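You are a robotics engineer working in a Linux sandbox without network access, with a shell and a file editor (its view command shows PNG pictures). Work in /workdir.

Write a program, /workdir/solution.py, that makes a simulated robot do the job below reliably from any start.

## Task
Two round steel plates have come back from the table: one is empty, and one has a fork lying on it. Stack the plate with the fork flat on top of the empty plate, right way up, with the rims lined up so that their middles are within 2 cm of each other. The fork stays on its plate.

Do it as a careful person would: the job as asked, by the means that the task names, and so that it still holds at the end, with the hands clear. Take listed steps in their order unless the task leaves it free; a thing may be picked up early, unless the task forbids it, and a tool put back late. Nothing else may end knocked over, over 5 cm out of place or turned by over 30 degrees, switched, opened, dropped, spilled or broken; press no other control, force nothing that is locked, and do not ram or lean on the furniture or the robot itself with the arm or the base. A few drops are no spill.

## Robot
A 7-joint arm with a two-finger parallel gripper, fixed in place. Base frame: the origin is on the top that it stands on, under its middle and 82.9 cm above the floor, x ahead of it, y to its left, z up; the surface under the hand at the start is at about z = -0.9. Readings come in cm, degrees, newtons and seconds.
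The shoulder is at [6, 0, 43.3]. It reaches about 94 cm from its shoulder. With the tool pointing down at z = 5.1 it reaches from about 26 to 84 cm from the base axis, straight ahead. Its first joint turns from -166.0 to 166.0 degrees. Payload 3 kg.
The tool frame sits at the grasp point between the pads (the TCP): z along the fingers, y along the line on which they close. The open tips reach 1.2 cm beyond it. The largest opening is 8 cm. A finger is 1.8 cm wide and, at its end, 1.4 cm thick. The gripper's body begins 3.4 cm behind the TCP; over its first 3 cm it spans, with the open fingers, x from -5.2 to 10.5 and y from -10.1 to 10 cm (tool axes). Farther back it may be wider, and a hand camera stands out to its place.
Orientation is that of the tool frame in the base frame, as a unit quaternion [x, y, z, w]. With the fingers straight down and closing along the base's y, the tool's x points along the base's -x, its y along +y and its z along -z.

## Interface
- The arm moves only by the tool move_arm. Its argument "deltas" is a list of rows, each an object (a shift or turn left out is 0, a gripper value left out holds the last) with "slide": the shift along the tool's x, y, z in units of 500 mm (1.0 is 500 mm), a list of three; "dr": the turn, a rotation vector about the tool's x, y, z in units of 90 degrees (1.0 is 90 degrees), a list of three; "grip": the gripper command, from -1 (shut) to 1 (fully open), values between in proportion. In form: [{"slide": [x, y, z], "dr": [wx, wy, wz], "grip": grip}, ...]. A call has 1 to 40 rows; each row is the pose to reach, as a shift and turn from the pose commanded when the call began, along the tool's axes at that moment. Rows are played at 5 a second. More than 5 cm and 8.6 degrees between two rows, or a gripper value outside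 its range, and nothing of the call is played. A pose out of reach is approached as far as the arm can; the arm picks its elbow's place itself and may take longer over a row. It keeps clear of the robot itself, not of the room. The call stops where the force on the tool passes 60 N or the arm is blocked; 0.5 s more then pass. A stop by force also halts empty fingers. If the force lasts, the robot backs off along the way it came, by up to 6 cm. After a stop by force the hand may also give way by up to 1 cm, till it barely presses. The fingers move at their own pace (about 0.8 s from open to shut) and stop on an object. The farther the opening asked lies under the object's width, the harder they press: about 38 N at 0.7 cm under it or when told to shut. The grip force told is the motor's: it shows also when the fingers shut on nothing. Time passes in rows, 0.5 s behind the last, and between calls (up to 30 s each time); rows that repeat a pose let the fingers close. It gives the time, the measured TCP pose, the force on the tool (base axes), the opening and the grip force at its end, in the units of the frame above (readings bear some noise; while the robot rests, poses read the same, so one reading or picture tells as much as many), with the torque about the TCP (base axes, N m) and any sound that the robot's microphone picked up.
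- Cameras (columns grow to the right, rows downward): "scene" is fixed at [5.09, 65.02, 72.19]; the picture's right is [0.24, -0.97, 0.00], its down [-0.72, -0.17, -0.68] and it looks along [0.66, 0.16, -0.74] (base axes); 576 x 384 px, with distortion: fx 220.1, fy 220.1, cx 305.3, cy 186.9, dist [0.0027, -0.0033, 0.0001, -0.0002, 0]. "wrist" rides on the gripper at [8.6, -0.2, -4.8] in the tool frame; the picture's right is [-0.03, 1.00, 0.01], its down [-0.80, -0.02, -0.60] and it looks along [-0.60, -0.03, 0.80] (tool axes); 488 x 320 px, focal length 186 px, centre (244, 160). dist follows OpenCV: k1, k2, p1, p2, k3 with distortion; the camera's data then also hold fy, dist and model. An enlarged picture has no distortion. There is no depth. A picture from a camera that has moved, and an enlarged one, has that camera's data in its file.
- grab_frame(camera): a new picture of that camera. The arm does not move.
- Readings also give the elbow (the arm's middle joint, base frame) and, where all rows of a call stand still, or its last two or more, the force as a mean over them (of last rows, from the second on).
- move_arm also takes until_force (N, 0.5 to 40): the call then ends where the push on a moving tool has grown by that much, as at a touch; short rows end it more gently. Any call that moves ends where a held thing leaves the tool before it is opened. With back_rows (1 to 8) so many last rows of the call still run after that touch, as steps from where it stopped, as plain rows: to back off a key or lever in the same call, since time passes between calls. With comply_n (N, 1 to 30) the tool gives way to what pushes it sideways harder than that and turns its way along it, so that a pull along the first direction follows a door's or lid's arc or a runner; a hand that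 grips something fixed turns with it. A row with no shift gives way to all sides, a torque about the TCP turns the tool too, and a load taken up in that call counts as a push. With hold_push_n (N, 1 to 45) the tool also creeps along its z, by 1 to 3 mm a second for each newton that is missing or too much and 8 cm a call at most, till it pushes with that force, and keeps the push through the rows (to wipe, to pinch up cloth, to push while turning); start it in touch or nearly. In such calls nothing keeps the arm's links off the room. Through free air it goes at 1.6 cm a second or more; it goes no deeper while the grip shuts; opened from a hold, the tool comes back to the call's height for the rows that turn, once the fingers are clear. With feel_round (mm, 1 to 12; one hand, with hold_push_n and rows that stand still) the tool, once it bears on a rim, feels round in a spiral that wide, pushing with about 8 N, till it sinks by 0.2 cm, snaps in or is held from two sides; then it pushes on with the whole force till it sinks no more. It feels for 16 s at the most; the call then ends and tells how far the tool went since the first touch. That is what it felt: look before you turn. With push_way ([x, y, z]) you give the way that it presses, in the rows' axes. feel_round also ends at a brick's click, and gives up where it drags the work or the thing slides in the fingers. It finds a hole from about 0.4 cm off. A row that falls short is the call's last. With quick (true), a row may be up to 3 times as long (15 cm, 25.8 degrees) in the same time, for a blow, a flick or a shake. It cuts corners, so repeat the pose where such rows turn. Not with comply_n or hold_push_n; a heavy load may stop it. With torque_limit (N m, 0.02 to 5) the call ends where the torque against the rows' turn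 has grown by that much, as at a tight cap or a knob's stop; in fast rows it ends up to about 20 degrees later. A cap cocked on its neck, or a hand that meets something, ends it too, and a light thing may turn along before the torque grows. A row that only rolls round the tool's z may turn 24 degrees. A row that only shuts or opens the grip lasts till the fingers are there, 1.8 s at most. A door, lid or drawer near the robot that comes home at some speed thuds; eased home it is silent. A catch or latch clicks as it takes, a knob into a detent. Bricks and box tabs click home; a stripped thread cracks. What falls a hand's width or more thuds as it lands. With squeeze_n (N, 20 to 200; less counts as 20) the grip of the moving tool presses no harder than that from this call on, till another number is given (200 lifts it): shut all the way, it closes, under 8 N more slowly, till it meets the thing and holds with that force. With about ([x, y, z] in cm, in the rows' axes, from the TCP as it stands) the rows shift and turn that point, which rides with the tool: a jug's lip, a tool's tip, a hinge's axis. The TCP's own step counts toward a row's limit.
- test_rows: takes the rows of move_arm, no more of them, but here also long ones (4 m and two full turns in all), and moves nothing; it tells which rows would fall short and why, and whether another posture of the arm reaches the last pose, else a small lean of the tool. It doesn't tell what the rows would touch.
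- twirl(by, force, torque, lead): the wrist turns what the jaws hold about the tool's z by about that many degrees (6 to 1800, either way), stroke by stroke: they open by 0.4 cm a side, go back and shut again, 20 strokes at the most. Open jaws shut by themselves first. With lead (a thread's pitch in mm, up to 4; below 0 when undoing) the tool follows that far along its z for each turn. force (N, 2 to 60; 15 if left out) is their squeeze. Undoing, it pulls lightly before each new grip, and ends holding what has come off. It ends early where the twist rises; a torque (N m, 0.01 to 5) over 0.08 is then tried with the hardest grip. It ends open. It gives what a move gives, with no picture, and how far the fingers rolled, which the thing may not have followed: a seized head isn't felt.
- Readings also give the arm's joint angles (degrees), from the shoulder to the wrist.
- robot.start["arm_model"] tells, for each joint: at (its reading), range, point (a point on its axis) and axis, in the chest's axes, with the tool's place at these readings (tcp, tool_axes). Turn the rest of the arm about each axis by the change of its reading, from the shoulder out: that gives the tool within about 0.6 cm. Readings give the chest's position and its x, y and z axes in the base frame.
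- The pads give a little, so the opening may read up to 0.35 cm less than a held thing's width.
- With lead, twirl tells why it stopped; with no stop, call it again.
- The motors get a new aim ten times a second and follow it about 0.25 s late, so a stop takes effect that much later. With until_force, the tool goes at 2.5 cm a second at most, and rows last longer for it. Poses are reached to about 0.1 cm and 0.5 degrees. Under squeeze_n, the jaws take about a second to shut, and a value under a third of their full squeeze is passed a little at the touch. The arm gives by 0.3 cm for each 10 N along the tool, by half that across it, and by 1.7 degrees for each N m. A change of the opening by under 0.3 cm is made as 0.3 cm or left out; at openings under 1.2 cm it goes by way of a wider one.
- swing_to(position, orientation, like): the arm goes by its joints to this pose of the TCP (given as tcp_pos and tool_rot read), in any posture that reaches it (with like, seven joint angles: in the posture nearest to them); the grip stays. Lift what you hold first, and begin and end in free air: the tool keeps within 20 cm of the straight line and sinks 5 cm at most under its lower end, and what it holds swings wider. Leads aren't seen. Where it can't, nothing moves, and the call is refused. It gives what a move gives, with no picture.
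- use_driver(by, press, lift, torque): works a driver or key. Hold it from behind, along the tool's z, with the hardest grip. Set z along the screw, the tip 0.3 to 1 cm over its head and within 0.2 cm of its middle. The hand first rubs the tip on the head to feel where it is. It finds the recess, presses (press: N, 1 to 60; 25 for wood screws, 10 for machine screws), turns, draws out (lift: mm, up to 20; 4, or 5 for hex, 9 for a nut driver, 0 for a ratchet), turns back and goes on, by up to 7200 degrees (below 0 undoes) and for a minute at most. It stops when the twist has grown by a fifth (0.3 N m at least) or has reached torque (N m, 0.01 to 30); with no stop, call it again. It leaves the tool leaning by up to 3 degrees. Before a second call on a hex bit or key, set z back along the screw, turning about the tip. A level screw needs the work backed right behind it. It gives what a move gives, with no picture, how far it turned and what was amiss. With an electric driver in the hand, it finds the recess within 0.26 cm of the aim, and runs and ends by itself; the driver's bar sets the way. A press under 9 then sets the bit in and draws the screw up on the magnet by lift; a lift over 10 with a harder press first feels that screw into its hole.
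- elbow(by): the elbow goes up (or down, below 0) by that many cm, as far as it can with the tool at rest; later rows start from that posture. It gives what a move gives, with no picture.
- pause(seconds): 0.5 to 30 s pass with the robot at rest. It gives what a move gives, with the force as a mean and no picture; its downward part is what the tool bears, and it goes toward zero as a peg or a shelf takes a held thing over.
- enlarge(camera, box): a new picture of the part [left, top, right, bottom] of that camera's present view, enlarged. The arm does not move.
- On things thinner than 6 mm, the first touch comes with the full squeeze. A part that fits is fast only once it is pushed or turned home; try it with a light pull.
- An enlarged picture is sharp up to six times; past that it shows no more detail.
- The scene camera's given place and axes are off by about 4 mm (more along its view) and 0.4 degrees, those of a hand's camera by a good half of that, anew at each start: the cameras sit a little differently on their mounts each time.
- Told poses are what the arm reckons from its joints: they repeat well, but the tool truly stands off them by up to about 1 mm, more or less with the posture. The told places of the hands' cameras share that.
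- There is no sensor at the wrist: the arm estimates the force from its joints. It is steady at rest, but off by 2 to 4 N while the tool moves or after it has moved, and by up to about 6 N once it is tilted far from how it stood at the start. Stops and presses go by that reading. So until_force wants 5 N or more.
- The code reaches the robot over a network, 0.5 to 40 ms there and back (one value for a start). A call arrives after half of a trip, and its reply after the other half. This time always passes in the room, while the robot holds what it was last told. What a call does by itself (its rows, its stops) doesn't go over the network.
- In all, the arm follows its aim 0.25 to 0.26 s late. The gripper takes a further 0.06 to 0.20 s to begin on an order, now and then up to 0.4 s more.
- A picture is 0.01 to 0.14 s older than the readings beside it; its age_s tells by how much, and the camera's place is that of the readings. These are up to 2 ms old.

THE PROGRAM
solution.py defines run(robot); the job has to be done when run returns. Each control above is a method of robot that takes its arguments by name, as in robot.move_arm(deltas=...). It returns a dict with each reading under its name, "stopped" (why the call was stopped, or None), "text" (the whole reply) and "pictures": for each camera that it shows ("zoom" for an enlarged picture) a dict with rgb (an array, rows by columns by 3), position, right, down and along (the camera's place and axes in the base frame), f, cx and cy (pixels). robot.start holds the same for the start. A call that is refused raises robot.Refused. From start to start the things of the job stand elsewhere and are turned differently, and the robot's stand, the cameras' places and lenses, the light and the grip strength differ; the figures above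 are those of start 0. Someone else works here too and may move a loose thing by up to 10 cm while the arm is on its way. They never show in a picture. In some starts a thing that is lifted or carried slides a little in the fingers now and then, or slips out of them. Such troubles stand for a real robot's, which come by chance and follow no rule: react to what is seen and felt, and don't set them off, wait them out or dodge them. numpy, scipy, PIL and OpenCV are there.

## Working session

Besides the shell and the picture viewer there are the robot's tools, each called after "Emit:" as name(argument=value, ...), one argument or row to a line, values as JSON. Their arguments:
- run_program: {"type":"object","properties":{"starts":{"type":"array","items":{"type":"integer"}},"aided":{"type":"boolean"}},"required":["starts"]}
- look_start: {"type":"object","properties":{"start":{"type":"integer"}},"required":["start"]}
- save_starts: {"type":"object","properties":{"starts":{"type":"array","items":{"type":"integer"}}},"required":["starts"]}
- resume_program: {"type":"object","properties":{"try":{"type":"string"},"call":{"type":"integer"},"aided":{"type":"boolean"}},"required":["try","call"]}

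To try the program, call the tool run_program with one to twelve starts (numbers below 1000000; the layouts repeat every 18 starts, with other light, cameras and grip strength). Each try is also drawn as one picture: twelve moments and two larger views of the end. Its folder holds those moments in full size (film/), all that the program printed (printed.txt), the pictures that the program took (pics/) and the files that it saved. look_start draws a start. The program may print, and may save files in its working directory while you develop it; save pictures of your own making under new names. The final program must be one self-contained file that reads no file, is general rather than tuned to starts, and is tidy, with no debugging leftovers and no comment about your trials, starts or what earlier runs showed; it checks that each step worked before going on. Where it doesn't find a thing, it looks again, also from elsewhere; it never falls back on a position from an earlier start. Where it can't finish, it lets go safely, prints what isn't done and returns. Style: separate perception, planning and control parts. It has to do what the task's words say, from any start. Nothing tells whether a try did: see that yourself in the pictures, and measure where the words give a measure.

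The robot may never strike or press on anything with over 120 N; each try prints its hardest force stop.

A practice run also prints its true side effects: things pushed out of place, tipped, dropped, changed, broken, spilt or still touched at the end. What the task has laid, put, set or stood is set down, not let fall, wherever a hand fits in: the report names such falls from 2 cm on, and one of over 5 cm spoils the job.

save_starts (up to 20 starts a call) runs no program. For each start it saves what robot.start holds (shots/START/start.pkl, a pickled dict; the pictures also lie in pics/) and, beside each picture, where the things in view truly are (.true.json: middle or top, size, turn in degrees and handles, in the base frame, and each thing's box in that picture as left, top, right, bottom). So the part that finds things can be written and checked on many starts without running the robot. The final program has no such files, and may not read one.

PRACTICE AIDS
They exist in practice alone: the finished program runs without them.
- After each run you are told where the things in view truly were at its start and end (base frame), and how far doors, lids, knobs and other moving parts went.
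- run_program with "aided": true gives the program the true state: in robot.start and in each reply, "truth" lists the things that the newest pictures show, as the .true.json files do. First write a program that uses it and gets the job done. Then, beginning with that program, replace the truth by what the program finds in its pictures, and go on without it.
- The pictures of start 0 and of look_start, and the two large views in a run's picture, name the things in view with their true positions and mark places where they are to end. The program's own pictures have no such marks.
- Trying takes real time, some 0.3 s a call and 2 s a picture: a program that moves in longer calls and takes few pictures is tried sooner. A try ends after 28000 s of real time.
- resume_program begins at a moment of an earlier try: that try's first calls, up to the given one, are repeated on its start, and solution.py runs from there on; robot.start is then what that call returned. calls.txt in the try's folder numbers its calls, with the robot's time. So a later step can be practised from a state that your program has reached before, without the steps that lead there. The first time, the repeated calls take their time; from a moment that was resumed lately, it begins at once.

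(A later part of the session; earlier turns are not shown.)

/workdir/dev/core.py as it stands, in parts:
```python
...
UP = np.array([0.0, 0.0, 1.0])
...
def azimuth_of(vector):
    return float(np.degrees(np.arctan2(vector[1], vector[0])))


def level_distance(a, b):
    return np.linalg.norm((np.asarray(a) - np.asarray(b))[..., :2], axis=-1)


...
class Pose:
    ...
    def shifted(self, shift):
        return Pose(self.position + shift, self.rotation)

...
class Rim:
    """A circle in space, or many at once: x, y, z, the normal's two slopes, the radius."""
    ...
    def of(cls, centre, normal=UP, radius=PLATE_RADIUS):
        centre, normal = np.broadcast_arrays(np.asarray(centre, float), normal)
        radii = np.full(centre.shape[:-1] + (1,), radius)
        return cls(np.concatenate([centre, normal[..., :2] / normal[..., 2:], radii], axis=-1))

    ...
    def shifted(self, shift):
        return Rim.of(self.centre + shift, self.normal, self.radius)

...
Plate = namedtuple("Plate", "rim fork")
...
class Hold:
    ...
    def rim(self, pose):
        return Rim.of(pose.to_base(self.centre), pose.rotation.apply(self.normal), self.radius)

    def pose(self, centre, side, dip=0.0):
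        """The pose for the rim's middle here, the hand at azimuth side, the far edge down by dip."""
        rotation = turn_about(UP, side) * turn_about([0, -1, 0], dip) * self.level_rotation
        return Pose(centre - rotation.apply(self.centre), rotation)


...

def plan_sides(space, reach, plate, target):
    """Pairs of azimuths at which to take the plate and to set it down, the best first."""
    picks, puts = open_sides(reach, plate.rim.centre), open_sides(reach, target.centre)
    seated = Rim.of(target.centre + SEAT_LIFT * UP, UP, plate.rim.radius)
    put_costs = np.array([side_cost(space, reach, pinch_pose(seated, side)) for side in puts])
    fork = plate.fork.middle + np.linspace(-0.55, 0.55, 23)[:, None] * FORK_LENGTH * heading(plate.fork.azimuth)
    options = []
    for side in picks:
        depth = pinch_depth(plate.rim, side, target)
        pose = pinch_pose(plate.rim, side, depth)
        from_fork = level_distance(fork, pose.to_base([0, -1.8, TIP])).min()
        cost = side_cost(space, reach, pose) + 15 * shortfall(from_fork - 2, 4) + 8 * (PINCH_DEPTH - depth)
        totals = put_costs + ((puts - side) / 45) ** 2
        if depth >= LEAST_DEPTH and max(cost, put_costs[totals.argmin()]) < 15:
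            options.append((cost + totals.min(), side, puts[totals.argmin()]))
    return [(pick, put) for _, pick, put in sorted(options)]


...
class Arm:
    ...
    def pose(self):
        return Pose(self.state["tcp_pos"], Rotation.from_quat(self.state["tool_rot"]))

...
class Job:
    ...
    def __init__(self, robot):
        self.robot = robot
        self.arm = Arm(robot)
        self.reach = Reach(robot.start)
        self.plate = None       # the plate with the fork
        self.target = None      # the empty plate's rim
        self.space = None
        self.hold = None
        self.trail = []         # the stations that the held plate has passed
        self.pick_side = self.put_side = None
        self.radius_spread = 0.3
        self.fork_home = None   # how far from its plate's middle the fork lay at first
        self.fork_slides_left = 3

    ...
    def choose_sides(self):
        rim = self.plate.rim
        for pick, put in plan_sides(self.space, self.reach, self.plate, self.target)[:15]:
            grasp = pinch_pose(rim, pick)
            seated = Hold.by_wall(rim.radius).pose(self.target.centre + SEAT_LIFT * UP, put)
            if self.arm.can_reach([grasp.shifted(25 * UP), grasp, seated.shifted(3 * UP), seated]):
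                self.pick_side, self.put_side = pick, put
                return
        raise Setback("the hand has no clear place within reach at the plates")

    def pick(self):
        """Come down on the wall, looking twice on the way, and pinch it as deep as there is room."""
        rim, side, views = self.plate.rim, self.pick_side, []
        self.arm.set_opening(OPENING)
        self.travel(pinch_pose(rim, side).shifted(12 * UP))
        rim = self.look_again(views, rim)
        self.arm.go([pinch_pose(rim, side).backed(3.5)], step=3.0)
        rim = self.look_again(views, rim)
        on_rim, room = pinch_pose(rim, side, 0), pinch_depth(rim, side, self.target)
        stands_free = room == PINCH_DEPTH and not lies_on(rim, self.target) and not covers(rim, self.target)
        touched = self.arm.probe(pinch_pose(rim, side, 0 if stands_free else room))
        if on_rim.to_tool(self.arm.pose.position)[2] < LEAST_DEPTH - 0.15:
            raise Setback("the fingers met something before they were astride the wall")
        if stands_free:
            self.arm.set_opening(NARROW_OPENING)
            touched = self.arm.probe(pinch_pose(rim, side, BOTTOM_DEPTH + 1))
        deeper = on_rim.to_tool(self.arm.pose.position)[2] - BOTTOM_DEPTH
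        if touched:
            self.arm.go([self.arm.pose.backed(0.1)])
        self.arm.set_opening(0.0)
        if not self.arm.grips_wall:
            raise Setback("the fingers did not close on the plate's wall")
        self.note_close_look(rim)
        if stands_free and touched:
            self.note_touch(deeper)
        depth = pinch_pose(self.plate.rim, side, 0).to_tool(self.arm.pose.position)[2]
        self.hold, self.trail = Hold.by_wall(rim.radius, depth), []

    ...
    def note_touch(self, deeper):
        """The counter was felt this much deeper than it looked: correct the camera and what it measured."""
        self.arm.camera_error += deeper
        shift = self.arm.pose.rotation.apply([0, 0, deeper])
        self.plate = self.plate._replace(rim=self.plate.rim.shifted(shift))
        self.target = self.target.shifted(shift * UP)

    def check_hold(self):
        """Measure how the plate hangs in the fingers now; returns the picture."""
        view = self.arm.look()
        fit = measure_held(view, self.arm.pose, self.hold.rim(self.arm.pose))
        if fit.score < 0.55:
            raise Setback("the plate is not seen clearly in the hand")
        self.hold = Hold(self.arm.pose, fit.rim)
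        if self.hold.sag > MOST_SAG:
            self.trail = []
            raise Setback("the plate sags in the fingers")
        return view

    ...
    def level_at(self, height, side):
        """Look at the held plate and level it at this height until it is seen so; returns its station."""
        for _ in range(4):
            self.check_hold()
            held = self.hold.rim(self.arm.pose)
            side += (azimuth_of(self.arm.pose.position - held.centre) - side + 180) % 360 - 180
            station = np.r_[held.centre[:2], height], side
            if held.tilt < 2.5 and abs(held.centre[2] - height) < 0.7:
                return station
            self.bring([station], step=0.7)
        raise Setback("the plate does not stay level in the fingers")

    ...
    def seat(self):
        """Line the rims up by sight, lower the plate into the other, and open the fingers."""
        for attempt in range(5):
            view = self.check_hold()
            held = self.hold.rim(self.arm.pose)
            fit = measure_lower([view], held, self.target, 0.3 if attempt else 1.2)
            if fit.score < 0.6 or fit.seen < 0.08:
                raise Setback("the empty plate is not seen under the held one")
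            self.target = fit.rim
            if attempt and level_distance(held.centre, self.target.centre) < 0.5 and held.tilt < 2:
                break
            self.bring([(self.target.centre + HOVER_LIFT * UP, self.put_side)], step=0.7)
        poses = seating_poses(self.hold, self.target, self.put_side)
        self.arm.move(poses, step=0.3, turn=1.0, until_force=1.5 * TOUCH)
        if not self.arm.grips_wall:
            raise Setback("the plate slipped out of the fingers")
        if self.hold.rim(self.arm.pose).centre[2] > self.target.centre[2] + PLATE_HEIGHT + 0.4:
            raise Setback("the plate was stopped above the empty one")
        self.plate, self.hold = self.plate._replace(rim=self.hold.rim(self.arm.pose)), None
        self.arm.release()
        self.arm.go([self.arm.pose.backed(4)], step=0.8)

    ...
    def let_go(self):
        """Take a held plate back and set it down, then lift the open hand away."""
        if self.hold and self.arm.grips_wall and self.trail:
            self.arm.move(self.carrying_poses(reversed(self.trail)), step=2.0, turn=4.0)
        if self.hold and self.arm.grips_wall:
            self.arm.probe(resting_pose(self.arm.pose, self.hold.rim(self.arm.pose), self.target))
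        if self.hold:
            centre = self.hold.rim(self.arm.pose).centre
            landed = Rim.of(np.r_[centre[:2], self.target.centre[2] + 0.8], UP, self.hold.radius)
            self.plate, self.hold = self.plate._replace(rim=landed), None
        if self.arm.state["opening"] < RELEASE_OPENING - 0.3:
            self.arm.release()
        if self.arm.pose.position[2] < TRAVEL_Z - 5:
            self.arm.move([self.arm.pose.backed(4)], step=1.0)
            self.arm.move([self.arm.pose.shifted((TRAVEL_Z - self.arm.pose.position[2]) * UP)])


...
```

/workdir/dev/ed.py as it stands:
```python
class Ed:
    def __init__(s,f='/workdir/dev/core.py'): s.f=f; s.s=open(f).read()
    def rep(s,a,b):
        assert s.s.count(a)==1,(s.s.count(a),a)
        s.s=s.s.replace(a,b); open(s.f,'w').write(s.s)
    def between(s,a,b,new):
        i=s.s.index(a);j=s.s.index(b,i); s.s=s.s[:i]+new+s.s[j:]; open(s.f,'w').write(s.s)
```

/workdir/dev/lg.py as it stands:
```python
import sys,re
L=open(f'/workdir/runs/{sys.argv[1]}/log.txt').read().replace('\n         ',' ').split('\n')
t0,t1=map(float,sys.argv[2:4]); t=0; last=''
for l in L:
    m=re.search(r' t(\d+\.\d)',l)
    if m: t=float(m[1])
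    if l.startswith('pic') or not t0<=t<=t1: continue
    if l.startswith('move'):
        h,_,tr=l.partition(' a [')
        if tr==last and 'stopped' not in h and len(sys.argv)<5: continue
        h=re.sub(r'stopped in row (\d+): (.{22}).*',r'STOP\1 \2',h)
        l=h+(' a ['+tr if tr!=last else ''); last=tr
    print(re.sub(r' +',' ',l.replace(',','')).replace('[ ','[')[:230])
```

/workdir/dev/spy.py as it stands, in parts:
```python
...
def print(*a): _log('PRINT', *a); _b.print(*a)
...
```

```bash
cd /workdir && for s in 118 123 108 110; do echo $s; grep -h "note_touch\|check_hold 0" runs/015_start$s/log.txt | sed 's/## check_hold [0-9.]*s//' | tr '\n' ' '; echo; done; python3 dev/lg.py 015_start123 32 40 all | sed 's/ J \[[^]]*\]//' | cut -c1-150;  python3 dev/lg.py 015_start123 52 66 all | sed 's/ J \[[^]]*\]//' | cut -c1-170
```

```text
118
## note_touch 0.0s deeper 0.35 grip 28 erra [-0.24 -0.71  0.1 ] tilt 0.2/0 r 12.50  sag 0.8  sag 1.1  sag 1.1  sag 1.1 
123
## note_touch 0.0s deeper -0.46 grip 22 erra [0.76 0.67 0.14] tilt 0.2/0 r 12.61  sag 0.2  sag -0.2  sag 0.8  sag 0.9 
108
## note_touch 0.0s deeper 0.20 grip 22 erra [ 0.02 -0.22  0.16] tilt 0.1/0 r 12.46  sag 1.9  sag 2.4  sag 2.9  sag 3.0 
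110
## note_touch 0.0s deeper -0.11 grip 31 erra [0.37 0.69 0.07] tilt 0.1/0 r 12.52  sag 0.7  sag 1.0  sag 1.0  sag 1.1 
move n5 t32.2 [18.5 38.81 4.79] F [1.8 -1.1 -0.6] op 2.2 a [28.4 29.7 1.0] -128 0 | b [65.8 42.9 1.0] -27 0 | f [28.4 29.7 1.3] -128 0
## look_again 0.2s erra [0.07 0.26 -0.29] tilt 0.2/0 r 12.61
move n13 t35.5 [19.26 38.19 1.96] F [2.2 -2.8 0.9] op 2.2 
move n1 t36.5 [19.26 38.19 1.95] F [2.1 -2.8 0.9] op 1.2 
move n9 t37.9 [19.27 38.09 1.6] F [2.2 0.8 1.1] op 1.2 STOP4 the force on the tool 
move n7 t39.1 [19.27 38.1 1.6] F [2.0 0.8 2.1] op 1.19 STOP3 the force on the tool 
move n4 t53.2 [57.37 51.49 5.17] F [2.1 0.3 -3.4] op 0.29 a [66.0 43.1 4.4] -130 1 | b [65.8 42.9 1.0] -27 0 | f [65.8 42.9 4.7] -131 1
## measure_held 0.3s erra [-0.2 0.28 0.23] tilt 0.4/1 r 12.61 q 0.96 depth 0.65
## check_hold 0.4s sag 0.9
## measure_lower 0.1s errb [-0.05 0.36 0.14] tilt 0.0/0 r 12.61 q 0.95 seen 0.23
move n15 t57.6 [57.43 51.44 3.72] F [1.4 -1.6 -1.5] op 0.29 STOP15 the force on the tool a [65.9 43.0 3.0] -130 0 | b [65.9 42.9 1.0] -27 0 | f [65.8 42.8 3.2] -131 0
move n1 t58.7 [57.42 51.38 3.73] F [2.6 0.6 0.4] op 0.81 a [65.9 42.9 2.7] -130 2 | b [66.0 42.9 1.0] -27 0 | f [65.7 42.8 2.9] -131 2
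move n3 t59.9 [57.31 51.42 3.95] F [2.4 -0.1 -0.3] op 0.81 
move n1 t60.8 [57.31 51.41 3.94] F [2.2 -0.1 -0.3] op 1.71 
move n7 t62.7 [56.21 52.34 7.78] F [3.1 -0.6 -0.7] op 1.71 
move n4 t64.1 [56.2 52.31 15.79] F [1.2 -0.2 1.0] op 1.71 
move n4 t65.5 [56.24 52.32 23.76] F [1.4 -1.7 -0.2] op 1.71 
## measure_lower 0.4s errb [-0.13 0.3 0.15] tilt 0.0/0 r 12.61 q 0.85 seen 0.23
PRINT The plates are stacked: middles 0.1 cm apart tilt 1.8 degrees.
## report 0.0s erra [-0.11 0.35 0.15] tilt 1.8/2 r 12.61 fork 0.78
PRINT TRUE [-0.1 0. 1.7] tilt 2 fork [-0.2 -0.1 0.2]
```

```bash
cd /workdir && grep -l "slipped" runs/00[1-7]*/printed.txt runs/01[23]*/printed.txt
```

```text
runs/007_start1/printed.txt
runs/007_start2/printed.txt
runs/013_start118/printed.txt
runs/013_start121/printed.txt
```

Emit:
run_program(
  starts=[1,2,121],
  aided=true,
)

```text
start 1: the program ran to its end; ended at 132 s after 96 calls; force stops 0; side effects: none; picture: runs/016_start1/film.png
truly, at the start (base frame, cm): steel plate middle [31.4, 33.1, 1.0], turned -134.0 degrees; steel plate middle [73.7, 43.8, 1.0], turned 48.0 degrees; small steel bowl middle [56.0, 31.9, 1.8], turned -96.0 degrees; fork middle [31.4, 33.1, 1.2], turned -134.0 degrees; tea strainer middle [42.7, 20.7, 2.2], turned -127.0 degrees; tea pan middle [48.7, 8.9, 4.7], turned -149.0 degrees; steel tumbler middle [31.2, 5.7, 4.3], turned -122.0 degrees; top left drawer unit drawer middle [54.0, 39.0, -13.2], slid to 0.0 (shut 0.0, open 47.5); rice cooker heat dial middle [66.0, 12.5, 4.9], turned to 210.0 degrees (shut 210.0, open 0.0); rice cooker lid middle [74.0, 4.9, 17.5], turned -134.0 degrees; steel tumbler middle [25.5, -2.8, 4.3], turned -134.0 degrees
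truly, at the end (base frame, cm): steel plate middle [74.7, 42.4, 2.7], turned -133.0 degrees; steel plate middle [74.6, 42.2, 1.0], turned 39.0 degrees; fork middle [74.8, 41.9, 2.9], turned -135.0 degrees; small steel bowl middle [56.0, 31.9, 1.8], turned -96.0 degrees; sponge middle [67.4, 71.7, 1.4]; blender speed dial middle [86.4, 31.7, 8.2], turned to 0.0 degrees (shut 0.0, open 120.0); blender jug middle [91.4, 23.5, 25.0], turned -134.0 degrees; top left drawer unit drawer middle [54.0, 39.0, -13.2], slid to 0.0 (shut 0.0, open 47.5); dish cloth middle [89.3, 66.7, -0.2], its own corners [[89.2, 83.3, -0.2], [73.1, 67.2, -0.1], [89.3, 50.9, -0.2], [105.3, 67.0, -0.1]], 100% lying open; rice cooker heat dial middle [66.0, 12.5, 4.9], turned to 210.0 degrees (shut 210.0, open 0.0); kitchen spray bottle middle [100.8, 51.8, 11.0], turned -158.0 degrees; blender middle [93.1, 25.3, 7.2], turned -134.0 degrees; tea strainer middle [42.7, 20.7, 2.2], turned -127.0 degrees; tea pan middle [48.7, 8.9, 4.7], turned -149.0 degrees
truly, parts that move: top left drawer unit drawer slides from 0 (shut) to 475 (open) mm: 0 at the start, 0 to 0 on the way, 0 at the end; rice cooker heat dial turns from 210 (shut) to 0 (open) degrees: 210 at the start, 210 to 210 on the way, 210 at the end; blender speed dial turns from 0 (shut) to 120 (open) degrees: 0 at the start, 0 to 0 on the way, 0 at the end; blender drive turns from 0 (shut) to 180 (open) degrees: -0 at the start, -0 to -0 on the way, -0 at the end; second left drawer unit drawer slides from 0 (shut) to 475 (open) mm: 0 at the start, 0 to 0 on the way, 0 at the end
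Setback: the plate sags in the fingers.
The plates are stacked: middles 0.1 cm apart, tilt 2.4 degrees.
TRUE [0.1 0.2 1.7] tilt 2 fork [ 0.1 -0.5  0.2]

start 2: the program ran to its end; ended at 165 s after 108 calls; force stops 0; side effects: none; picture: runs/016_start2/film.png
truly, at the start (base frame, cm): steel plate middle [34.0, 30.8, 0.6], turned -138.0 degrees; steel plate middle [72.2, 44.0, 0.6], turned 28.0 degrees; small steel bowl middle [56.3, 32.1, 1.3], turned 170.0 degrees; fork middle [34.0, 30.8, 0.8], turned -138.0 degrees; tea strainer middle [45.2, 18.6, 1.7], turned -135.0 degrees; tea pan middle [47.5, 5.0, 4.2], turned -148.0 degrees; steel tumbler middle [31.4, 3.9, 3.9], turned -125.0 degrees; rice cooker heat dial middle [67.0, 7.6, 4.5], turned to 210.0 degrees (shut 210.0, open 0.0); top left drawer unit drawer middle [57.1, 35.0, -13.6], slid to 0.0 (shut 0.0, open 47.5)
truly, at the end (base frame, cm): steel plate middle [72.3, 44.0, 2.2], turned -147.0 degrees; steel plate middle [72.3, 43.8, 0.6], turned 27.0 degrees; fork middle [72.2, 43.7, 2.5], turned -149.0 degrees; sponge middle [70.9, 66.4, 0.9]; small steel bowl middle [56.3, 32.1, 1.3], turned 170.0 degrees; top left drawer unit drawer middle [57.1, 35.0, -13.6], slid to 0.0 (shut 0.0, open 47.5); blender speed dial middle [88.8, 25.2, 7.8], turned to 0.0 degrees (shut 0.0, open 120.0); dish cloth middle [94.4, 59.8, -0.6], its own corners [[95.6, 76.4, -0.6], [78.3, 61.6, -0.5], [93.1, 44.1, -0.6], [110.4, 58.9, -0.5]], 100% lying open; tea strainer middle [45.2, 18.6, 1.7], turned -135.0 degrees
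truly, parts that move: rice cooker heat dial turns from 210 (shut) to 0 (open) degrees: 210 at the start, 210 to 210 on the way, 210 at the end; top left drawer unit drawer slides from 0 (shut) to 475 (open) mm: 0 at the start, 0 to 0 on the way, 0 at the end; blender speed dial turns from 0 (shut) to 120 (open) degrees: 0 at the start, 0 to 0 on the way, 0 at the end; second left drawer unit drawer slides from 0 (shut) to 475 (open) mm: 0 at the start, 0 to 0 on the way, 0 at the end; top sink unit drawer slides from 0 (shut) to 475 (open) mm: 0 at the start, 0 to 0 on the way, 0 at the end
Setback: the plate slipped out of the fingers.
Setback: the plate does not lie flat and centred.
The plates are stacked: middles 0.2 cm apart, tilt 3.0 degrees.
TRUE [0.  0.2 1.6] tilt 3 fork [-0.1 -0.3  0.3]

start 121: the program ran to its end; ended at 173 s after 116 calls; force stops 0; side effects: none; picture: runs/016_start121/film.png
truly, at the start (base frame, cm): steel plate middle [32.9, 25.7, 0.6], turned -136.0 degrees; steel plate middle [72.3, 34.3, 0.6], turned 142.0 degrees; fork middle [32.9, 25.7, 0.9], turned -136.0 degrees
truly, at the end (base frame, cm): steel plate middle [72.5, 34.2, 2.3], turned -124.0 degrees; steel plate middle [72.5, 34.2, 0.6], turned 142.0 degrees; fork middle [72.3, 34.1, 2.5], turned -129.0 degrees; sponge middle [67.8, 66.8, 1.0]; blender speed dial middle [87.8, 21.7, 7.8], turned to 0.0 degrees (shut 0.0, open 120.0); dish cloth middle [92.4, 56.5, -0.6], its own corners [[93.0, 73.1, -0.5], [76.2, 57.8, -0.4], [91.6, 40.8, -0.5], [108.3, 56.0, -0.5]], 100% lying open; top left drawer unit drawer middle [55.8, 30.6, -13.5], slid to 0.0 (shut 0.0, open 47.5); kitchen spray bottle trigger middle [103.6, 43.8, 17.4],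 turned to -0.0 degrees (shut 0.0, open 20.0); kitchen spray bottle middle [102.5, 40.9, 10.6], turned -110.0 degrees; blender jug middle [92.3, 13.3, 24.6], turned -136.0 degrees
truly, parts that move: blender speed dial turns from 0 (shut) to 120 (open) degrees: 0 at the start, 0 to 0 on the way, 0 at the end; rice cooker heat dial turns from 210 (shut) to 0 (open) degrees: 210 at the start, 210 to 210 on the way, 210 at the end; kitchen spray bottle trigger turns from 0 (shut) to 20 (open) degrees: -0 at the start, -0 to -0 on the way, -0 at the end; top left drawer unit drawer slides from 0 (shut) to 475 (open) mm: 0 at the start, 0 to 0 on the way, 0 at the end; second left drawer unit drawer slides from 0 (shut) to 475 (open) mm: 0 at the start, 0 to 0 on the way, 0 at the end; top sink unit drawer slides from 0 (shut) to 475 (open) mm: 0 at the start, 0 to 0 on the way, 0 at the end
Setback: the plate slipped out of the fingers.
Setback: the plate slipped out of the fingers.
The plates are stacked: middles 0.1 cm apart, tilt 0.8 degrees.
TRUE [0.  0.  1.7] tilt 0 fork [-0.2 -0.1  0.2]
```

```bash
cd /workdir && F='s/ J \[[^]]*\]//; s/ F \[[^]]*\]//; s/ | f .*//'; python3 dev/lg.py 016_start1 40 66 | sed "$F" | grep -v 'plan_route\|measure_lower\|measure_held'| cut -c1-150; echo; python3 dev/lg.py 016_start1 105 135 | sed "$F" | grep -v 'plan_route\|measure_lower\|measure_held'| cut -c1-150;  echo; python3 dev/lg.py 016_start2 40 170 | sed "$F" | grep -v 'plan_\|measure_lower\|elbow\|^test\|measure_plates\|look_again\|measure_held'| cut -c1-150
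```

```text
move n7 t40.9 [20.43 38.69 1.62] op 1.22 STOP3 the force on the tool a [31.4 33.1 1.0] -134 0 | b [73.7 43.8 1.0] 48 0
move n1 t42.9 [20.48 38.66 1.72] op 0.33 a [30.3 31.7 1.0] -142 0 | b [73.7 43.8 1.0] 48 0
## note_touch 0.0s deeper -0.46 grip 39 erra [0.86 1.5 0.21] tilt 0.4/0 r 12.53
move n5 t44.5 [20.36 38.84 3.65] op 0.34 a [30.3 31.9 2.5] -141 2 | b [73.7 43.8 1.0] 48 0
## check_hold 0.4s sag 1.0
move n17 t49.1 [37.89 58.21 6.1] op 0.27 a [48.6 52.4 4.9] -137 6 | b [73.7 43.8 1.0] 48 0
## check_hold 0.4s sag 2.0
move n4 t50.9 [37.82 58.21 6.24] op 0.29 a [48.4 52.2 5.2] -137 1 | b [73.7 43.8 1.0] 48 0
## check_hold 0.4s sag 2.0
move n17 t55.3 [63.21 49.31 6.16] op 0.29 a [74.5 44.4 3.0] -132 7 | b [74.6 44.0 1.0] 45 0
## check_hold 0.4s sag 10.0
move n5 t57.4 [63.73 49.52 5.79] op 0.34 a [75.0 44.1 2.8] -133 5 | b [75.1 43.9 1.0] 44 0
## check_hold 0.4s sag 16.4
move n4 t59.3 [64.06 49.59 6.11] op 0.39 a [75.3 44.0 2.9] -134 7 | b [75.5 43.7 1.0] 43 0
PRINT Setback: the plate sags in the fingers.
move n11 t61.6 [64.08 49.59 5.16] op 0.33 STOP7 the force on the tool a [75.4 43.9 2.6] -135 4 | b [75.5 43.7 1.0] 44 0
move n8 t62.8 [64.05 49.58 5.14] op 0.32 STOP3 the force on the tool a [75.3 43.8 2.6] -134 3 | b [75.5 43.6 1.0] 44 0

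move n1 t105.2 [62.68 50.13 23.43] op 2.21 a [75.3 43.8 2.6] -134 3 | b [75.5 43.6 1.0] 44 0
## look_again 0.1s erra [-0.21 0.16 0.2 ] tilt 3.1/3 r 12.53
## look_again 0.3s erra [-0.21 0.14 0.2 ] tilt 3.2/3 r 12.53
move n1 t113.8 [64.38 49.57 4.25] op 0.29 a [74.3 42.7 2.4] -142 5 | b [74.5 42.4 1.0] 39 0
move n5 t115.3 [64.36 49.42 6.24] op 0.29 a [74.3 42.5 4.9] -142 3 | b [74.4 42.3 1.0] 39 0
## check_hold 0.4s sag 0.9
move n5 t117.5 [64.6 49.32 6.38] op 0.29 a [75.4 43.7 5.4] -135 0 | b [74.4 42.3 1.0] 39 0
## check_hold 0.4s sag 0.9
move n5 t119.6 [63.58 47.94 5.54] op 0.29 a [74.4 42.3 4.4] -135 0 | b [74.4 42.3 1.0] 39 0
## check_hold 0.4s sag 1.0
move n15 t123.8 [63.74 47.75 3.85] op 0.27 a [74.7 42.4 2.7] -134 2 | b [74.7 42.2 1.0] 39 0
move n1 t125.4 [63.72 47.74 3.85] op 0.73 a [74.7 42.4 2.7] -133 2 | b [74.7 42.2 1.0] 39 0
move n3 t126.5 [63.51 47.86 3.87] op 0.75 a [74.7 42.4 2.7] -133 2 | b [74.6 42.2 1.0] 39 0
PRINT The plates are stacked: middles 0.1 cm apart tilt 2.4 degrees.
## report 0.0s erra [-0.27 0.02 0.2 ] tilt 2.4/2 r 12.53 fork 0.77
PRINT TRUE [0.1 0.2 1.7] tilt 2 fork [0.1 -0.5 0.2]


move n8 t40.8 [23.74 37.34 1.18] op 1.22 STOP4 the force on the tool a [34.0 30.8 0.6] -138 0 | b [72.2 44.0 0.6] 28 0
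move n7 t42.0 [23.73 37.34 1.18] op 1.22 STOP3 the force on the tool 
move n1 t44.2 [23.74 37.38 1.26] op 0.36 a [33.3 29.8 0.6] -144 0 | b [72.2 44.0 0.6] 28 0
## note_touch 0.0s deeper -0.40 grip 61 erra [0.64 1.14 0.07] tilt 0.1/0 r 12.54
move n5 t45.7 [23.75 37.38 3.2] op 0.36 a [33.3 29.8 2.2] -145 1 | b [72.2 44.0 0.6] 28 0
## check_hold 0.4s sag 0.7
move n16 t48.3 [24.25 47.85 3.09] op 0.0 STOP8 the held thing left th a [32.8 35.2 0.6] -147 0 | b [72.2 44.0 0.6] 28 0
PRINT Setback: the plate slipped out of the fingers.
move n8 t98.6 [22.72 41.64 0.65] op 1.22 STOP7 the force on the tool a [32.9 35.2 0.6] -147 0 | b [72.2 44.0 0.6] 28 0
move n4 t99.8 [22.72 41.63 0.65] op 1.22 STOP3 the force on the tool 
move n1 t101.8 [22.69 41.64 0.79] op 0.47 a [32.6 35.0 0.7] -149 1 | b [72.2 44.0 0.6] 28 0
## note_touch 0.0s deeper 0.45 grip 61 erra [0.28 0.14 -0.54] tilt 0.2/1 r 12.54
move n5 t103.4 [22.63 41.56 2.67] op 0.47 a [32.6 34.9 2.7] -149 1 | b [72.2 44.0 0.6] 28 0
## check_hold 0.4s sag -0.3
move n13 t107.2 [34.85 57.28 5.04] op 0.47 a [44.9 50.7 5.0] -148 1 | b [72.2 44.0 0.6] 28 0
## check_hold 0.4s sag -1.0
move n17 t111.7 [61.88 50.55 5.03] op 0.29 a [72.3 44.5 4.2] -145 2 | b [72.2 44.0 0.6] 28 0
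## check_hold 0.4s sag 0.5
move n3 t113.5 [61.98 50.26 4.43] op 0.29 a [72.3 44.1 4.0] -146 0 | b [72.2 44.0 0.6] 28 0
## check_hold 0.4s sag 0.4
move n15 t117.6 [62.06 50.27 3.19] op 0.29 STOP15 the force on the tool a [72.3 44.0 2.7] -146 0 | b [72.2 44.0 0.6] 27 0
move n1 t118.5 [62.1 50.24 3.21] op 0.76 a [72.3 44.0 2.2] -147 3 | b [72.3 43.8 0.6] 27 0
PRINT Setback: the plate does not lie flat and centred.
PRINT The plates are stacked: middles 0.2 cm apart tilt 3.0 degrees.
## report 0.0s erra [0. 0.09 -0.31] tilt 3.0/3 r 12.54 fork 0.75
PRINT TRUE [0. 0.2 1.6] tilt 3 fork [-0.1 -0.3 0.3]
```

```bash
cd /workdir/dev && cat > e22.py <<'EOF'
from ed import *
e=Ed()
e.rep("BOTTOM_DEPTH + 1))","BOTTOM_DEPTH + self.depth_doubt))")
e.rep('''        self.radius_spread = 0.3
''','''        self.last_facing = None     # the azimuth that the pads faced when they last let go
        self.radius_spread = 0.3
        self.depth_doubt = 1.0      # how much deeper than it looks the counter may be
''')
e.rep('''        self.plate = None       # the plate with the fork
        self.target = None      # the empty plate's rim
''','''        self.plate = None           # the plate with the fork
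        self.target = None          # the empty plate's rim
''')
e.rep("self.trail = []         # the","self.trail = []             # the")
e.rep("self.fork_home = None   # how","self.fork_home = None       # how")
e.rep('''        self.arm.camera_error += deeper
''','''        self.arm.camera_error += deeper
        self.depth_doubt = 0.0
''')
e.rep('''def plan_sides(space, reach, plate, target):
    """Pairs of azimuths at which to take the plate and to set it down, the best first."""
''','''def plan_sides(space, reach, plate, target, last_facing):
    """Pairs of azimuths at which to take the plate and to set it down, the best first.

    Pads that face the way they faced before turn the plate least as they close.
    """
''')
e.rep('''        totals = put_costs''','''        if last_facing is not None:
            cost += min(abs(wrapped(side - last_facing)) / 8, 1.5)
        totals = put_costs''')
e.rep('''def level_distance(a, b):''','''def wrapped(angle):
    return (angle + 180) % 360 - 180


def level_distance(a, b):''')
e.rep("side += (azimuth_of(self.arm.pose.position - held.centre) - side + 180) % 360 - 180","side += wrapped(azimuth_of(self.arm.pose.position - held.centre) - side)")
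e.rep("self.plate, self.target)[:15]","self.plate, self.target, self.last_facing)[:15]")
e.rep('''        self.plate, self.hold = self.plate._replace(rim=self.hold.rim(self.arm.pose)), None
''','''        self.note_put_down(self.hold.rim(self.arm.pose))
''')
e.rep('''            landed = Rim.of(np.r_[centre[:2], self.target.centre[2] + 0.8], UP, self.hold.radius)
            self.plate, self.hold = self.plate._replace(rim=landed), None
''','''            self.note_put_down(Rim.of(np.r_[centre[:2], self.target.centre[2] + 0.8], UP, self.hold.radius))
''')
e.rep('''    def check_hold(self):''','''    def note_put_down(self, rim):
        self.plate, self.hold = self.plate._replace(rim=rim), None
        self.last_facing = azimuth_of(self.arm.pose.rotation.apply([0, 1, 0]))

    def check_hold(self):''')
EOF
python3 e22.py && python3 -c "import core" && cd .. && F='s/ J \[[^]]*\]//; s/ F \[[^]]*\]//; s/ | f .*//'; python3 dev/lg.py 016_start121 30 180 | sed "$F" | grep -v 'plan_\|measure_lower\|elbow\|^test\|measure_plates\|look_again\|check_hold'| cut -c1-130 | grep -i "slip\|left\|note_\|held"; python3 dev/lg.py 016_start2 48 99 all | sed "$F" | grep "##\|PRINT" | cut -c1-200
```

```text
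## note_touch 0.0s deeper 0.16 grip 52 erra [0.08 -0.26 0.01] tilt 0.0/0 r 12.54
## measure_held 0.4s erra [-0.16 0.01 -0. ] tilt 0.3/0 r 12.54 q 0.96 depth 0.48
move n13 t50.0 [35.04 48.46 4.92] op 0.0 STOP11 the held thing left th a [40.4 36.8 0.6] -139 0 | b [72.3 34.3 0.6] 142 0
PRINT Setback: the plate slipped out of the fingers.
## note_touch 0.0s deeper 0.47 grip 52 erra [-0.05 -0.19 -0.44] tilt 0.2/0 r 12.54
## measure_held 0.4s erra [0.09 -0.21 -0.72] tilt 1.0/1 r 12.54 q 0.83 depth 0.38
## measure_held 0.4s erra [0.38 0.08 -0.74] tilt 1.1/0 r 12.54 q 0.73 depth 0.31
move n19 t106.6 [48.63 53.43 5.43] op 0.0 STOP7 the held thing left th a [52.4 43.3 1.9] -148 7 | b [72.3 34.3 0.6] 142 0
PRINT Setback: the plate slipped out of the fingers.
## measure_held 0.4s erra [-0.04 -0.09 -0.46] tilt 2.0/2 r 12.53 q 0.89 depth 0.11
## measure_held 0.3s erra [-0.04 -0.16 -0.42] tilt 0.4/0 r 12.53 q 0.86 depth 0.19
## measure_held 0.3s erra [-0.14 -0.15 -0.46] tilt 0.2/0 r 12.53 q 0.86 depth 0.18
PRINT Setback: the plate slipped out of the fingers.
## measure_plates 6.4s ['errb [-0.05 0.16 0.03] tilt 0.1/0 r 12.54 fork 0.04']
## measure_plates 6.4s ['erra [-0.05 0.05 0.08] tilt 0.1/0 r 12.54 fork 0.86' 'errb [0.18 -0.04 -0.21] tilt 0.4/0 r 12.54 fork 0.02']
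## plan_sides 0.0s [147.79 148.72 152.79 148.72]
## look_again 0.1s erra [-0.07 0.08 0.07] tilt 0.2/0 r 12.54
## look_again 0.3s erra [-0.05 0.02 -0.01] tilt 0.2/0 r 12.54
```

```bash
cd /workdir && cat > dev/fool.py <<'EOF'

_F = {}
def _mode(self):
    if 'm' not in _F:
        a = [t for t in self.robot.start['truth'] if t['name'] == 'steel plate']
        x = round(min(t['centre'][0] for t in a), 1)
        _F['m'] = _MODES[x]
    return _F['m']
def _fool(name):
    f = getattr(Job, name)
    def g(self, *a):
        o = f(self, *a)
        when, what, d = _mode(self)
        if when == name and not _F.get('done'):
            _F['done'] = True; d = np.r_[d, 0.]
            if what == 'plate': self.plate = Plate(self.plate.rim.shifted(d), self.plate.fork._replace(middle=self.plate.fork.middle + d))
            elif what == 'target': self.target = self.target.shifted(d)
            elif len(a[0]) < 2: _F['done'] = False; return o
            else: o = o.shifted(d)
            print('FOOL', when, what, d)
        return o
    setattr(Job, name, g)
for _n in ('survey', 'check_target', 'look_again'): _fool(_n)
_MODES = {33.2: ('survey', 'plate', (-4, 5)), 38.5: ('survey', 'target', (4, 5)), 31.6: ('check_target', 'target', (1.5, 2.4)),
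          30.8: ('check_target', 'target', (-2, 6)), 29.3: ('look_again', 'late', (4, -2)), 31.5: ('survey', 'plate', (1.2, 1.2))}
EOF
cat dev/core.py dev/spy.py dev/fool.py > solution.py
```

```text
(no output)
```

Emit:
run_program(
  starts=[36,39,40,41,42,43],
  aided=true,
)

```text
start 36: the program ran to its end; ended at 105 s after 69 calls; force stops 0; side effects: none; picture: runs/017_start36/film.png
truly, at the start (base frame, cm): steel plate middle [33.2, 36.9, 0.3], turned -131.0 degrees; steel plate middle [72.2, 51.2, 0.3], turned -63.0 degrees; fork middle [33.2, 36.9, 0.6], turned -131.0 degrees; tea strainer middle [43.4, 24.2, 1.5], turned -131.0 degrees; steel tumbler middle [31.3, 14.3, 3.7], turned -121.0 degrees; small steel bowl middle [55.5, 36.0, 1.1], turned -117.0 degrees
truly, at the end (base frame, cm): steel plate middle [71.8, 51.3, 2.0], turned -132.0 degrees; steel plate middle [71.8, 51.3, 0.3], turned -63.0 degrees; fork middle [71.7, 51.0, 2.2], turned -132.0 degrees; small steel bowl middle [55.5, 36.0, 1.1], turned -117.0 degrees; sponge middle [71.0, 80.1, 0.7]; blender speed dial middle [88.2, 38.3, 7.6], turned to 0.0 degrees (shut 0.0, open 120.0); top left drawer unit drawer middle [55.5, 44.0, -13.8], slid to 0.0 (shut 0.0, open 47.5); kitchen spray bottle trigger middle [100.1, 58.3, 17.1], turned to -0.0 degrees (shut 0.0, open 20.0); rice cooker heat dial middle [68.8, 18.1, 4.3], turned to 210.0 degrees (shut 210.0, open 0.0); tea pan middle [53.7, 14.7, 4.0], turned -134.0 degrees; blender jug middle [93.6, 30.4, 24.4], turned -131.0 degrees; dish cloth middle [89.4, 73.4, -0.8], its own corners [[88.4, 90.0, -0.8], [73.2, 73.1, -0.7], [90.1, 57.7, -0.8], [105.3, 74.5, -0.8]], 100% lying open; tea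 strainer middle [43.4, 24.2, 1.5], turned -131.0 degrees; kitchen spray bottle middle [100.0, 55.2, 10.3], turned -91.0 degrees
truly, parts that move: rice cooker heat dial turns from 210 (shut) to 0 (open) degrees: 210 at the start, 210 to 210 on the way, 210 at the end; blender speed dial turns from 0 (shut) to 120 (open) degrees: 0 at the start, 0 to 0 on the way, 0 at the end; top left drawer unit drawer slides from 0 (shut) to 475 (open) mm: 0 at the start, 0 to 0 on the way, 0 at the end; second left drawer unit drawer slides from 0 (shut) to 475 (open) mm: 0 at the start, 0 to 0 on the way, 0 at the end; kitchen spray bottle trigger turns from 0 (shut) to 20 (open) degrees: -0 at the start, -0 to -0 on the way, -0 at the end; top sink unit drawer slides from 0 (shut) to 475 (open) mm: 0 at the start, 0 to 0 on the way, 0 at the end
FOOL survey plate [-4.  5.  0.]
Setback: the plate with the fork is no longer where it was.
The plates are stacked: middles 0.0 cm apart, tilt 1.7 degrees.
TRUE [0.  0.  1.7] tilt 1 fork [-0.1 -0.3  0.2]

start 39: the program ran to its end; ended at 119 s after 83 calls; force stops 0; side effects: none; picture: runs/017_start39/film.png
truly, at the start (base frame, cm): steel plate middle [38.5, 36.2, 0.8], turned -137.0 degrees; steel plate middle [71.6, 47.0, 0.8], turned -42.0 degrees; tea strainer middle [47.2, 22.5, 1.8], turned -137.0 degrees; tea pan middle [52.3, 10.6, 4.5], turned -144.0 degrees; small steel bowl middle [61.0, 29.4, 1.6], turned -153.0 degrees; fork middle [38.5, 36.2, 1.1], turned -137.0 degrees; steel tumbler middle [35.6, 8.4, 4.2], turned -137.0 degrees; rice cooker heat dial middle [71.8, 13.5, 4.8], turned to 210.0 degrees (shut 210.0, open 0.0); rice cooker lid middle [79.2, 5.4, 17.3], turned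 -137.0 degrees; rice tin lid middle [60.4, -6.7, 9.1], turned -171.0 degrees; steel tumbler middle [31.3, -1.1, 4.2], turned -117.0 degrees; rice tin middle [60.4, -6.7, 4.6], turned -171.0 degrees; rice cooker middle [79.2, 5.4, 7.2], turned -137.0 degrees; lump of jaggery middle [47.1, -8.4, 1.3], turned -151.0 degrees; lump of jaggery middle [43.4, -7.8, 1.3], turned -139.0 degrees
truly, at the end (base frame, cm): steel plate middle [71.3, 47.4, 2.5], turned -153.0 degrees; steel plate middle [71.3, 47.3, 0.8], turned -42.0 degrees; fork middle [71.4, 47.2, 2.7], turned -154.0 degrees; small steel bowl middle [61.0, 29.4, 1.6], turned -153.0 degrees; sponge middle [75.1, 75.0, 1.2]; top left drawer unit drawer middle [61.5, 40.7, -13.3], slid to 0.0 (shut 0.0, open 47.5); tea strainer middle [47.2, 22.5, 1.8], turned -137.0 degrees; blender speed dial middle [93.3, 31.4, 8.0], turned to 0.0 degrees (shut 0.0, open 120.0); tea pan middle [52.3, 10.6, 4.5], turned -144.0 degrees
truly, parts that move: rice cooker heat dial turns from 210 (shut) to 0 (open) degrees: 210 at the start, 210 to 210 on the way, 210 at the end; blender speed dial turns from 0 (shut) to 120 (open) degrees: 0 at the start, 0 to 0 on the way, 0 at the end; top left drawer unit drawer slides from 0 (shut) to 475 (open) mm: 0 at the start, 0 to 0 on the way, 0 at the end; second left drawer unit drawer slides from 0 (shut) to 475 (open) mm: 0 at the start, 0 to 0 on the way, 0 at the end
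FOOL survey target [4. 5. 0.]
Setback: the empty plate is no longer where it was.
The plates are stacked: middles 0.0 cm apart, tilt 1.4 degrees.
TRUE [0.  0.1 1.7] tilt 1 fork [ 0.1 -0.2  0.2]

start 40: the program ran to its end; ended at 66 s after 50 calls; force stops 0; side effects: none; picture: runs/017_start40/film.png
truly, at the start (base frame, cm): steel plate middle [31.6, 23.3, 0.9], turned -138.0 degrees; steel plate middle [68.6, 35.2, 0.9], turned 135.0 degrees; fork middle [31.6, 23.3, 1.1], turned -138.0 degrees; tea strainer middle [40.1, 9.4, 1.8], turned -138.0 degrees; small steel bowl middle [55.1, 17.4, 1.6], turned -95.0 degrees; steel tumbler middle [27.1, -3.0, 4.2], turned -142.0 degrees; tea pan middle [49.8, -1.7, 4.5], turned -139.0 degrees; top left drawer unit drawer middle [54.6, 27.4, -13.3], slid to 0.0 (shut 0.0, open 47.5)
truly, at the end (base frame, cm): steel plate middle [68.7, 35.2, 2.5], turned -130.0 degrees; steel plate middle [68.7, 35.2, 0.9], turned 135.0 degrees; fork middle [68.7, 35.3, 2.8], turned -130.0 degrees; sponge middle [69.4, 62.5, 1.2]; small steel bowl middle [55.1, 17.4, 1.6], turned -95.0 degrees; dish cloth middle [92.0, 52.3, -0.3], its own corners [[93.2, 68.8, -0.3], [75.9, 54.1, -0.2], [90.7, 36.6, -0.3], [108.0, 51.3, -0.3]], 100% lying open; top left drawer unit drawer middle [54.6, 27.4, -13.3], slid to 0.0 (shut 0.0, open 47.5); blender speed dial middle [86.4, 17.7, 8.1], turned to 0.0 degrees (shut 0.0, open 120.0); dish brush middle [86.0, 78.0, 1.6], turned -134.0 degrees
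truly, parts that move: top left drawer unit drawer slides from 0 (shut) to 475 (open) mm: 0 at the start, 0 to 0 on the way, 0 at the end; blender speed dial turns from 0 (shut) to 120 (open) degrees: 0 at the start, 0 to 0 on the way, 0 at the end; rice cooker heat dial turns from 210 (shut) to 0 (open) degrees: 210 at the start, 210 to 210 on the way, 210 at the end; kitchen spray bottle trigger turns from 0 (shut) to 20 (open) degrees: -0 at the start, -0 to -0 on the way, -0 at the end; blender drive turns from 0 (shut) to 180 (open) degrees: -0 at the start, -0 to -0 on the way, -0 at the end; second left drawer unit drawer slides from 0 (shut) to 475 (open) mm: 0 at the start, 0 to 0 on the way, 0 at the end; top sink unit drawer slides from 0 (shut) to 475 (open) mm: 0 at the start, 0 to 0 on the way, 0 at the end; second sink unit drawer slides from 0 (shut) to 475 (open) mm: 0 at the start, 0 to 0 on the way, 0 at the end
FOOL check_target target [1.5 2.4 0. ]
The plates are stacked: middles 0.0 cm apart, tilt 0.7 degrees.
TRUE [0.  0.  1.6] tilt 0 fork [0.  0.1 0.3]

start 41: the program ran to its end; ended at 138 s after 87 calls; force stops 0; side effects: none; picture: runs/017_start41/film.png
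truly, at the start (base frame, cm): steel plate middle [30.8, 30.3, 0.5], turned -135.0 degrees; steel plate middle [68.2, 38.1, 0.5], turned 140.0 degrees; fork middle [30.8, 30.3, 0.7], turned -135.0 degrees
truly, at the end (base frame, cm): steel plate middle [68.2, 38.1, 2.2], turned -133.0 degrees; steel plate middle [68.2, 38.1, 0.5], turned 139.0 degrees; fork middle [68.1, 38.2, 2.4], turned -133.0 degrees; small steel bowl middle [52.0, 26.0, 1.2], turned -135.0 degrees; sponge middle [68.9, 70.6, 0.8]; blender speed dial middle [85.7, 27.5, 7.7], turned to 0.0 degrees (shut 0.0, open 120.0); top left drawer unit drawer middle [53.5, 35.6, -13.7], slid to 0.0 (shut 0.0, open 47.5); dish cloth middle [89.6, 62.3, -0.7], its own corners [[89.9, 78.9, -0.7], [73.4, 63.3, -0.6], [89.1, 46.6, -0.7], [105.5, 62.2, -0.6]], 100% lying open; blender jug middle [90.5, 19.1, 24.5], turned -135.0 degrees
truly, parts that move: blender speed dial turns from 0 (shut) to 120 (open) degrees: 0 at the start, 0 to 0 on the way, 0 at the end; rice cooker heat dial turns from 210 (shut) to 0 (open) degrees: 210 at the start, 210 to 210 on the way, 210 at the end; blender drive turns from 0 (shut) to 180 (open) degrees: -0 at the start, -0 to -0 on the way, -0 at the end; top left drawer unit drawer slides from 0 (shut) to 475 (open) mm: 0 at the start, 0 to 0 on the way, 0 at the end; second left drawer unit drawer slides from 0 (shut) to 475 (open) mm: 0 at the start, 0 to 0 on the way, 0 at the end; top sink unit drawer slides from 0 (shut) to 475 (open) mm: 0 at the start, 0 to 0 on the way, 0 at the end
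FOOL check_target target [-2.  6.  0.]
Setback: the empty plate is not seen under the held one.
The plates are stacked: middles 0.1 cm apart, tilt 1.3 degrees.
TRUE [0.  0.  1.7] tilt 1 fork [-0.1  0.1  0.2]

start 42: the program ran to its end; ended at 106 s after 73 calls; force stops 0; side effects: none; picture: runs/017_start42/film.png
truly, at the start (base frame, cm): steel plate middle [29.3, 23.4, 0.7], turned -139.0 degrees; steel plate middle [66.7, 39.7, 0.7], turned 42.0 degrees; small steel bowl middle [53.2, 17.8, 1.5], turned -83.0 degrees; fork middle [29.3, 23.4, 0.9], turned -139.0 degrees; tea strainer middle [37.7, 9.4, 1.8], turned -139.0 degrees; tea pan middle [43.3, -1.6, 4.4], turned -139.0 degrees; top left drawer unit drawer middle [52.4, 27.3, -13.5], slid to 0.0 (shut 0.0, open 47.5)
truly, at the end (base frame, cm): steel plate middle [66.7, 39.7, 2.4], turned -126.0 degrees; steel plate middle [66.7, 39.7, 0.7], turned 42.0 degrees; fork middle [67.1, 39.9, 2.6], turned -124.0 degrees; sponge middle [75.8, 64.8, 1.1]; small steel bowl middle [53.2, 17.8, 1.5], turned -83.0 degrees; dish cloth middle [90.0, 51.8, -0.5], its own corners [[91.3, 68.4, -0.5], [73.9, 53.8, -0.4], [88.6, 36.1, -0.5], [105.9, 50.7, -0.4]], 100% lying open; top left drawer unit drawer middle [52.4, 27.3, -13.5], slid to 0.0 (shut 0.0, open 47.5); blender speed dial middle [84.0, 17.3, 7.9], turned to 0.0 degrees (shut 0.0, open 120.0)
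truly, parts that move: top left drawer unit drawer slides from 0 (shut) to 475 (open) mm: 0 at the start, 0 to 0 on the way, 0 at the end; blender speed dial turns from 0 (shut) to 120 (open) degrees: 0 at the start, 0 to 0 on the way, 0 at the end; rice cooker heat dial turns from 210 (shut) to 0 (open) degrees: 210 at the start, 210 to 210 on the way, 210 at the end; kitchen spray bottle trigger turns from 0 (shut) to 20 (open) degrees: -0 at the start, -0 to -0 on the way, -0 at the end; blender drive turns from 0 (shut) to 180 (open) degrees: -0 at the start, -0 to -0 on the way, -0 at the end; second left drawer unit drawer slides from 0 (shut) to 475 (open) mm: 0 at the start, 0 to 0 on the way, 0 at the end; top sink unit drawer slides from 0 (shut) to 475 (open) mm: 0 at the start, 0 to 0 on the way, 0 at the end; second sink unit drawer slides from 0 (shut) to 475 (open) mm: 0 at the start, 0 to 0 on the way, 0 at the end
FOOL look_again late [ 4. -2.  0.]
Setback: the fingers met something before they were astride the wall.
The plates are stacked: middles 0.1 cm apart, tilt 0.8 degrees.
TRUE [0.  0.  1.7] tilt 1 fork [0.4 0.2 0.2]

start 43: the program ran to its end; ended at 106 s after 69 calls; force stops 0; side effects: none; picture: runs/017_start43/film.png
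truly, at the start (base frame, cm): steel plate middle [31.5, 33.0, 0.4], turned -134.0 degrees; steel plate middle [65.7, 47.4, 0.4], turned 51.0 degrees; rice tin lid middle [52.9, -7.7, 8.7], turned -168.0 degrees; tea pan middle [48.8, 9.5, 4.1], turned -132.0 degrees; rice tin middle [52.9, -7.7, 4.2], turned -168.0 degrees; rice cooker lid middle [73.9, 4.5, 16.9], turned -134.0 degrees; steel tumbler middle [32.3, 4.6, 3.8], turned -156.0 degrees; rice cooker heat dial middle [66.0, 12.1, 4.4], turned to 210.0 degrees (shut 210.0, open 0.0); tea strainer middle [40.9, 19.7, 1.7], turned -134.0 degrees; lump of jaggery middle [43.4, -10.8, 0.8], turned -142.0 degrees; lump of jaggery middle [39.5, -10.8, 0.9], turned -131.0 degrees; rice cooker plug middle [75.3, -15.7, 20.2], turned -134.0 degrees; jaggery bowl middle [41.5, -12.7, 1.0], turned -157.0 degrees; steel tumbler middle [26.6, -4.1, 3.8], turned -165.0 degrees; rice cooker middle [73.9, 4.4, 6.8], turned -134.0 degrees; lump of jaggery middle [43.4, -14.5, 0.7], turned -145.0 degrees
truly, at the end (base frame, cm): steel plate middle [65.8, 47.5, 2.1], turned -132.0 degrees; steel plate middle [65.8, 47.5, 0.4], turned 51.0 degrees; fork middle [65.6, 47.3, 2.4], turned -133.0 degrees; small steel bowl middle [54.4, 30.4, 1.2], turned -169.0 degrees; sponge middle [72.8, 74.3, 0.8]; top left drawer unit drawer middle [54.2, 38.7, -13.7], slid to 0.0 (shut 0.0, open 47.5); blender speed dial middle [86.5, 31.2, 7.7], turned to 0.0 degrees (shut 0.0, open 120.0); dish cloth middle [89.7, 66.2, -0.7], its own corners [[89.6, 82.8, -0.7], [73.5, 66.8, -0.6], [89.5, 50.4, -0.7], [105.6, 66.3, -0.7]], 100% lying open
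truly, parts that move: rice cooker heat dial turns from 210 (shut) to 0 (open) degrees: 210 at the start, 210 to 210 on the way, 210 at the end; blender speed dial turns from 0 (shut) to 120 (open) degrees: 0 at the start, 0 to 0 on the way, 0 at the end; top left drawer unit drawer slides from 0 (shut) to 475 (open) mm: 0 at the start, 0 to 0 on the way, 0 at the end; second left drawer unit drawer slides from 0 (shut) to 475 (open) mm: 0 at the start, 0 to 0 on the way, 0 at the end; top sink unit drawer slides from 0 (shut) to 475 (open) mm: 0 at the start, 0 to 0 on the way, 0 at the end
FOOL survey plate [1.2 1.2 0. ]
Setback: the plate with the fork is no longer where it was.
The plates are stacked: middles 0.0 cm apart, tilt 1.0 degrees.
TRUE [0.  0.  1.7] tilt 1 fork [-0.2 -0.2  0.3]
```

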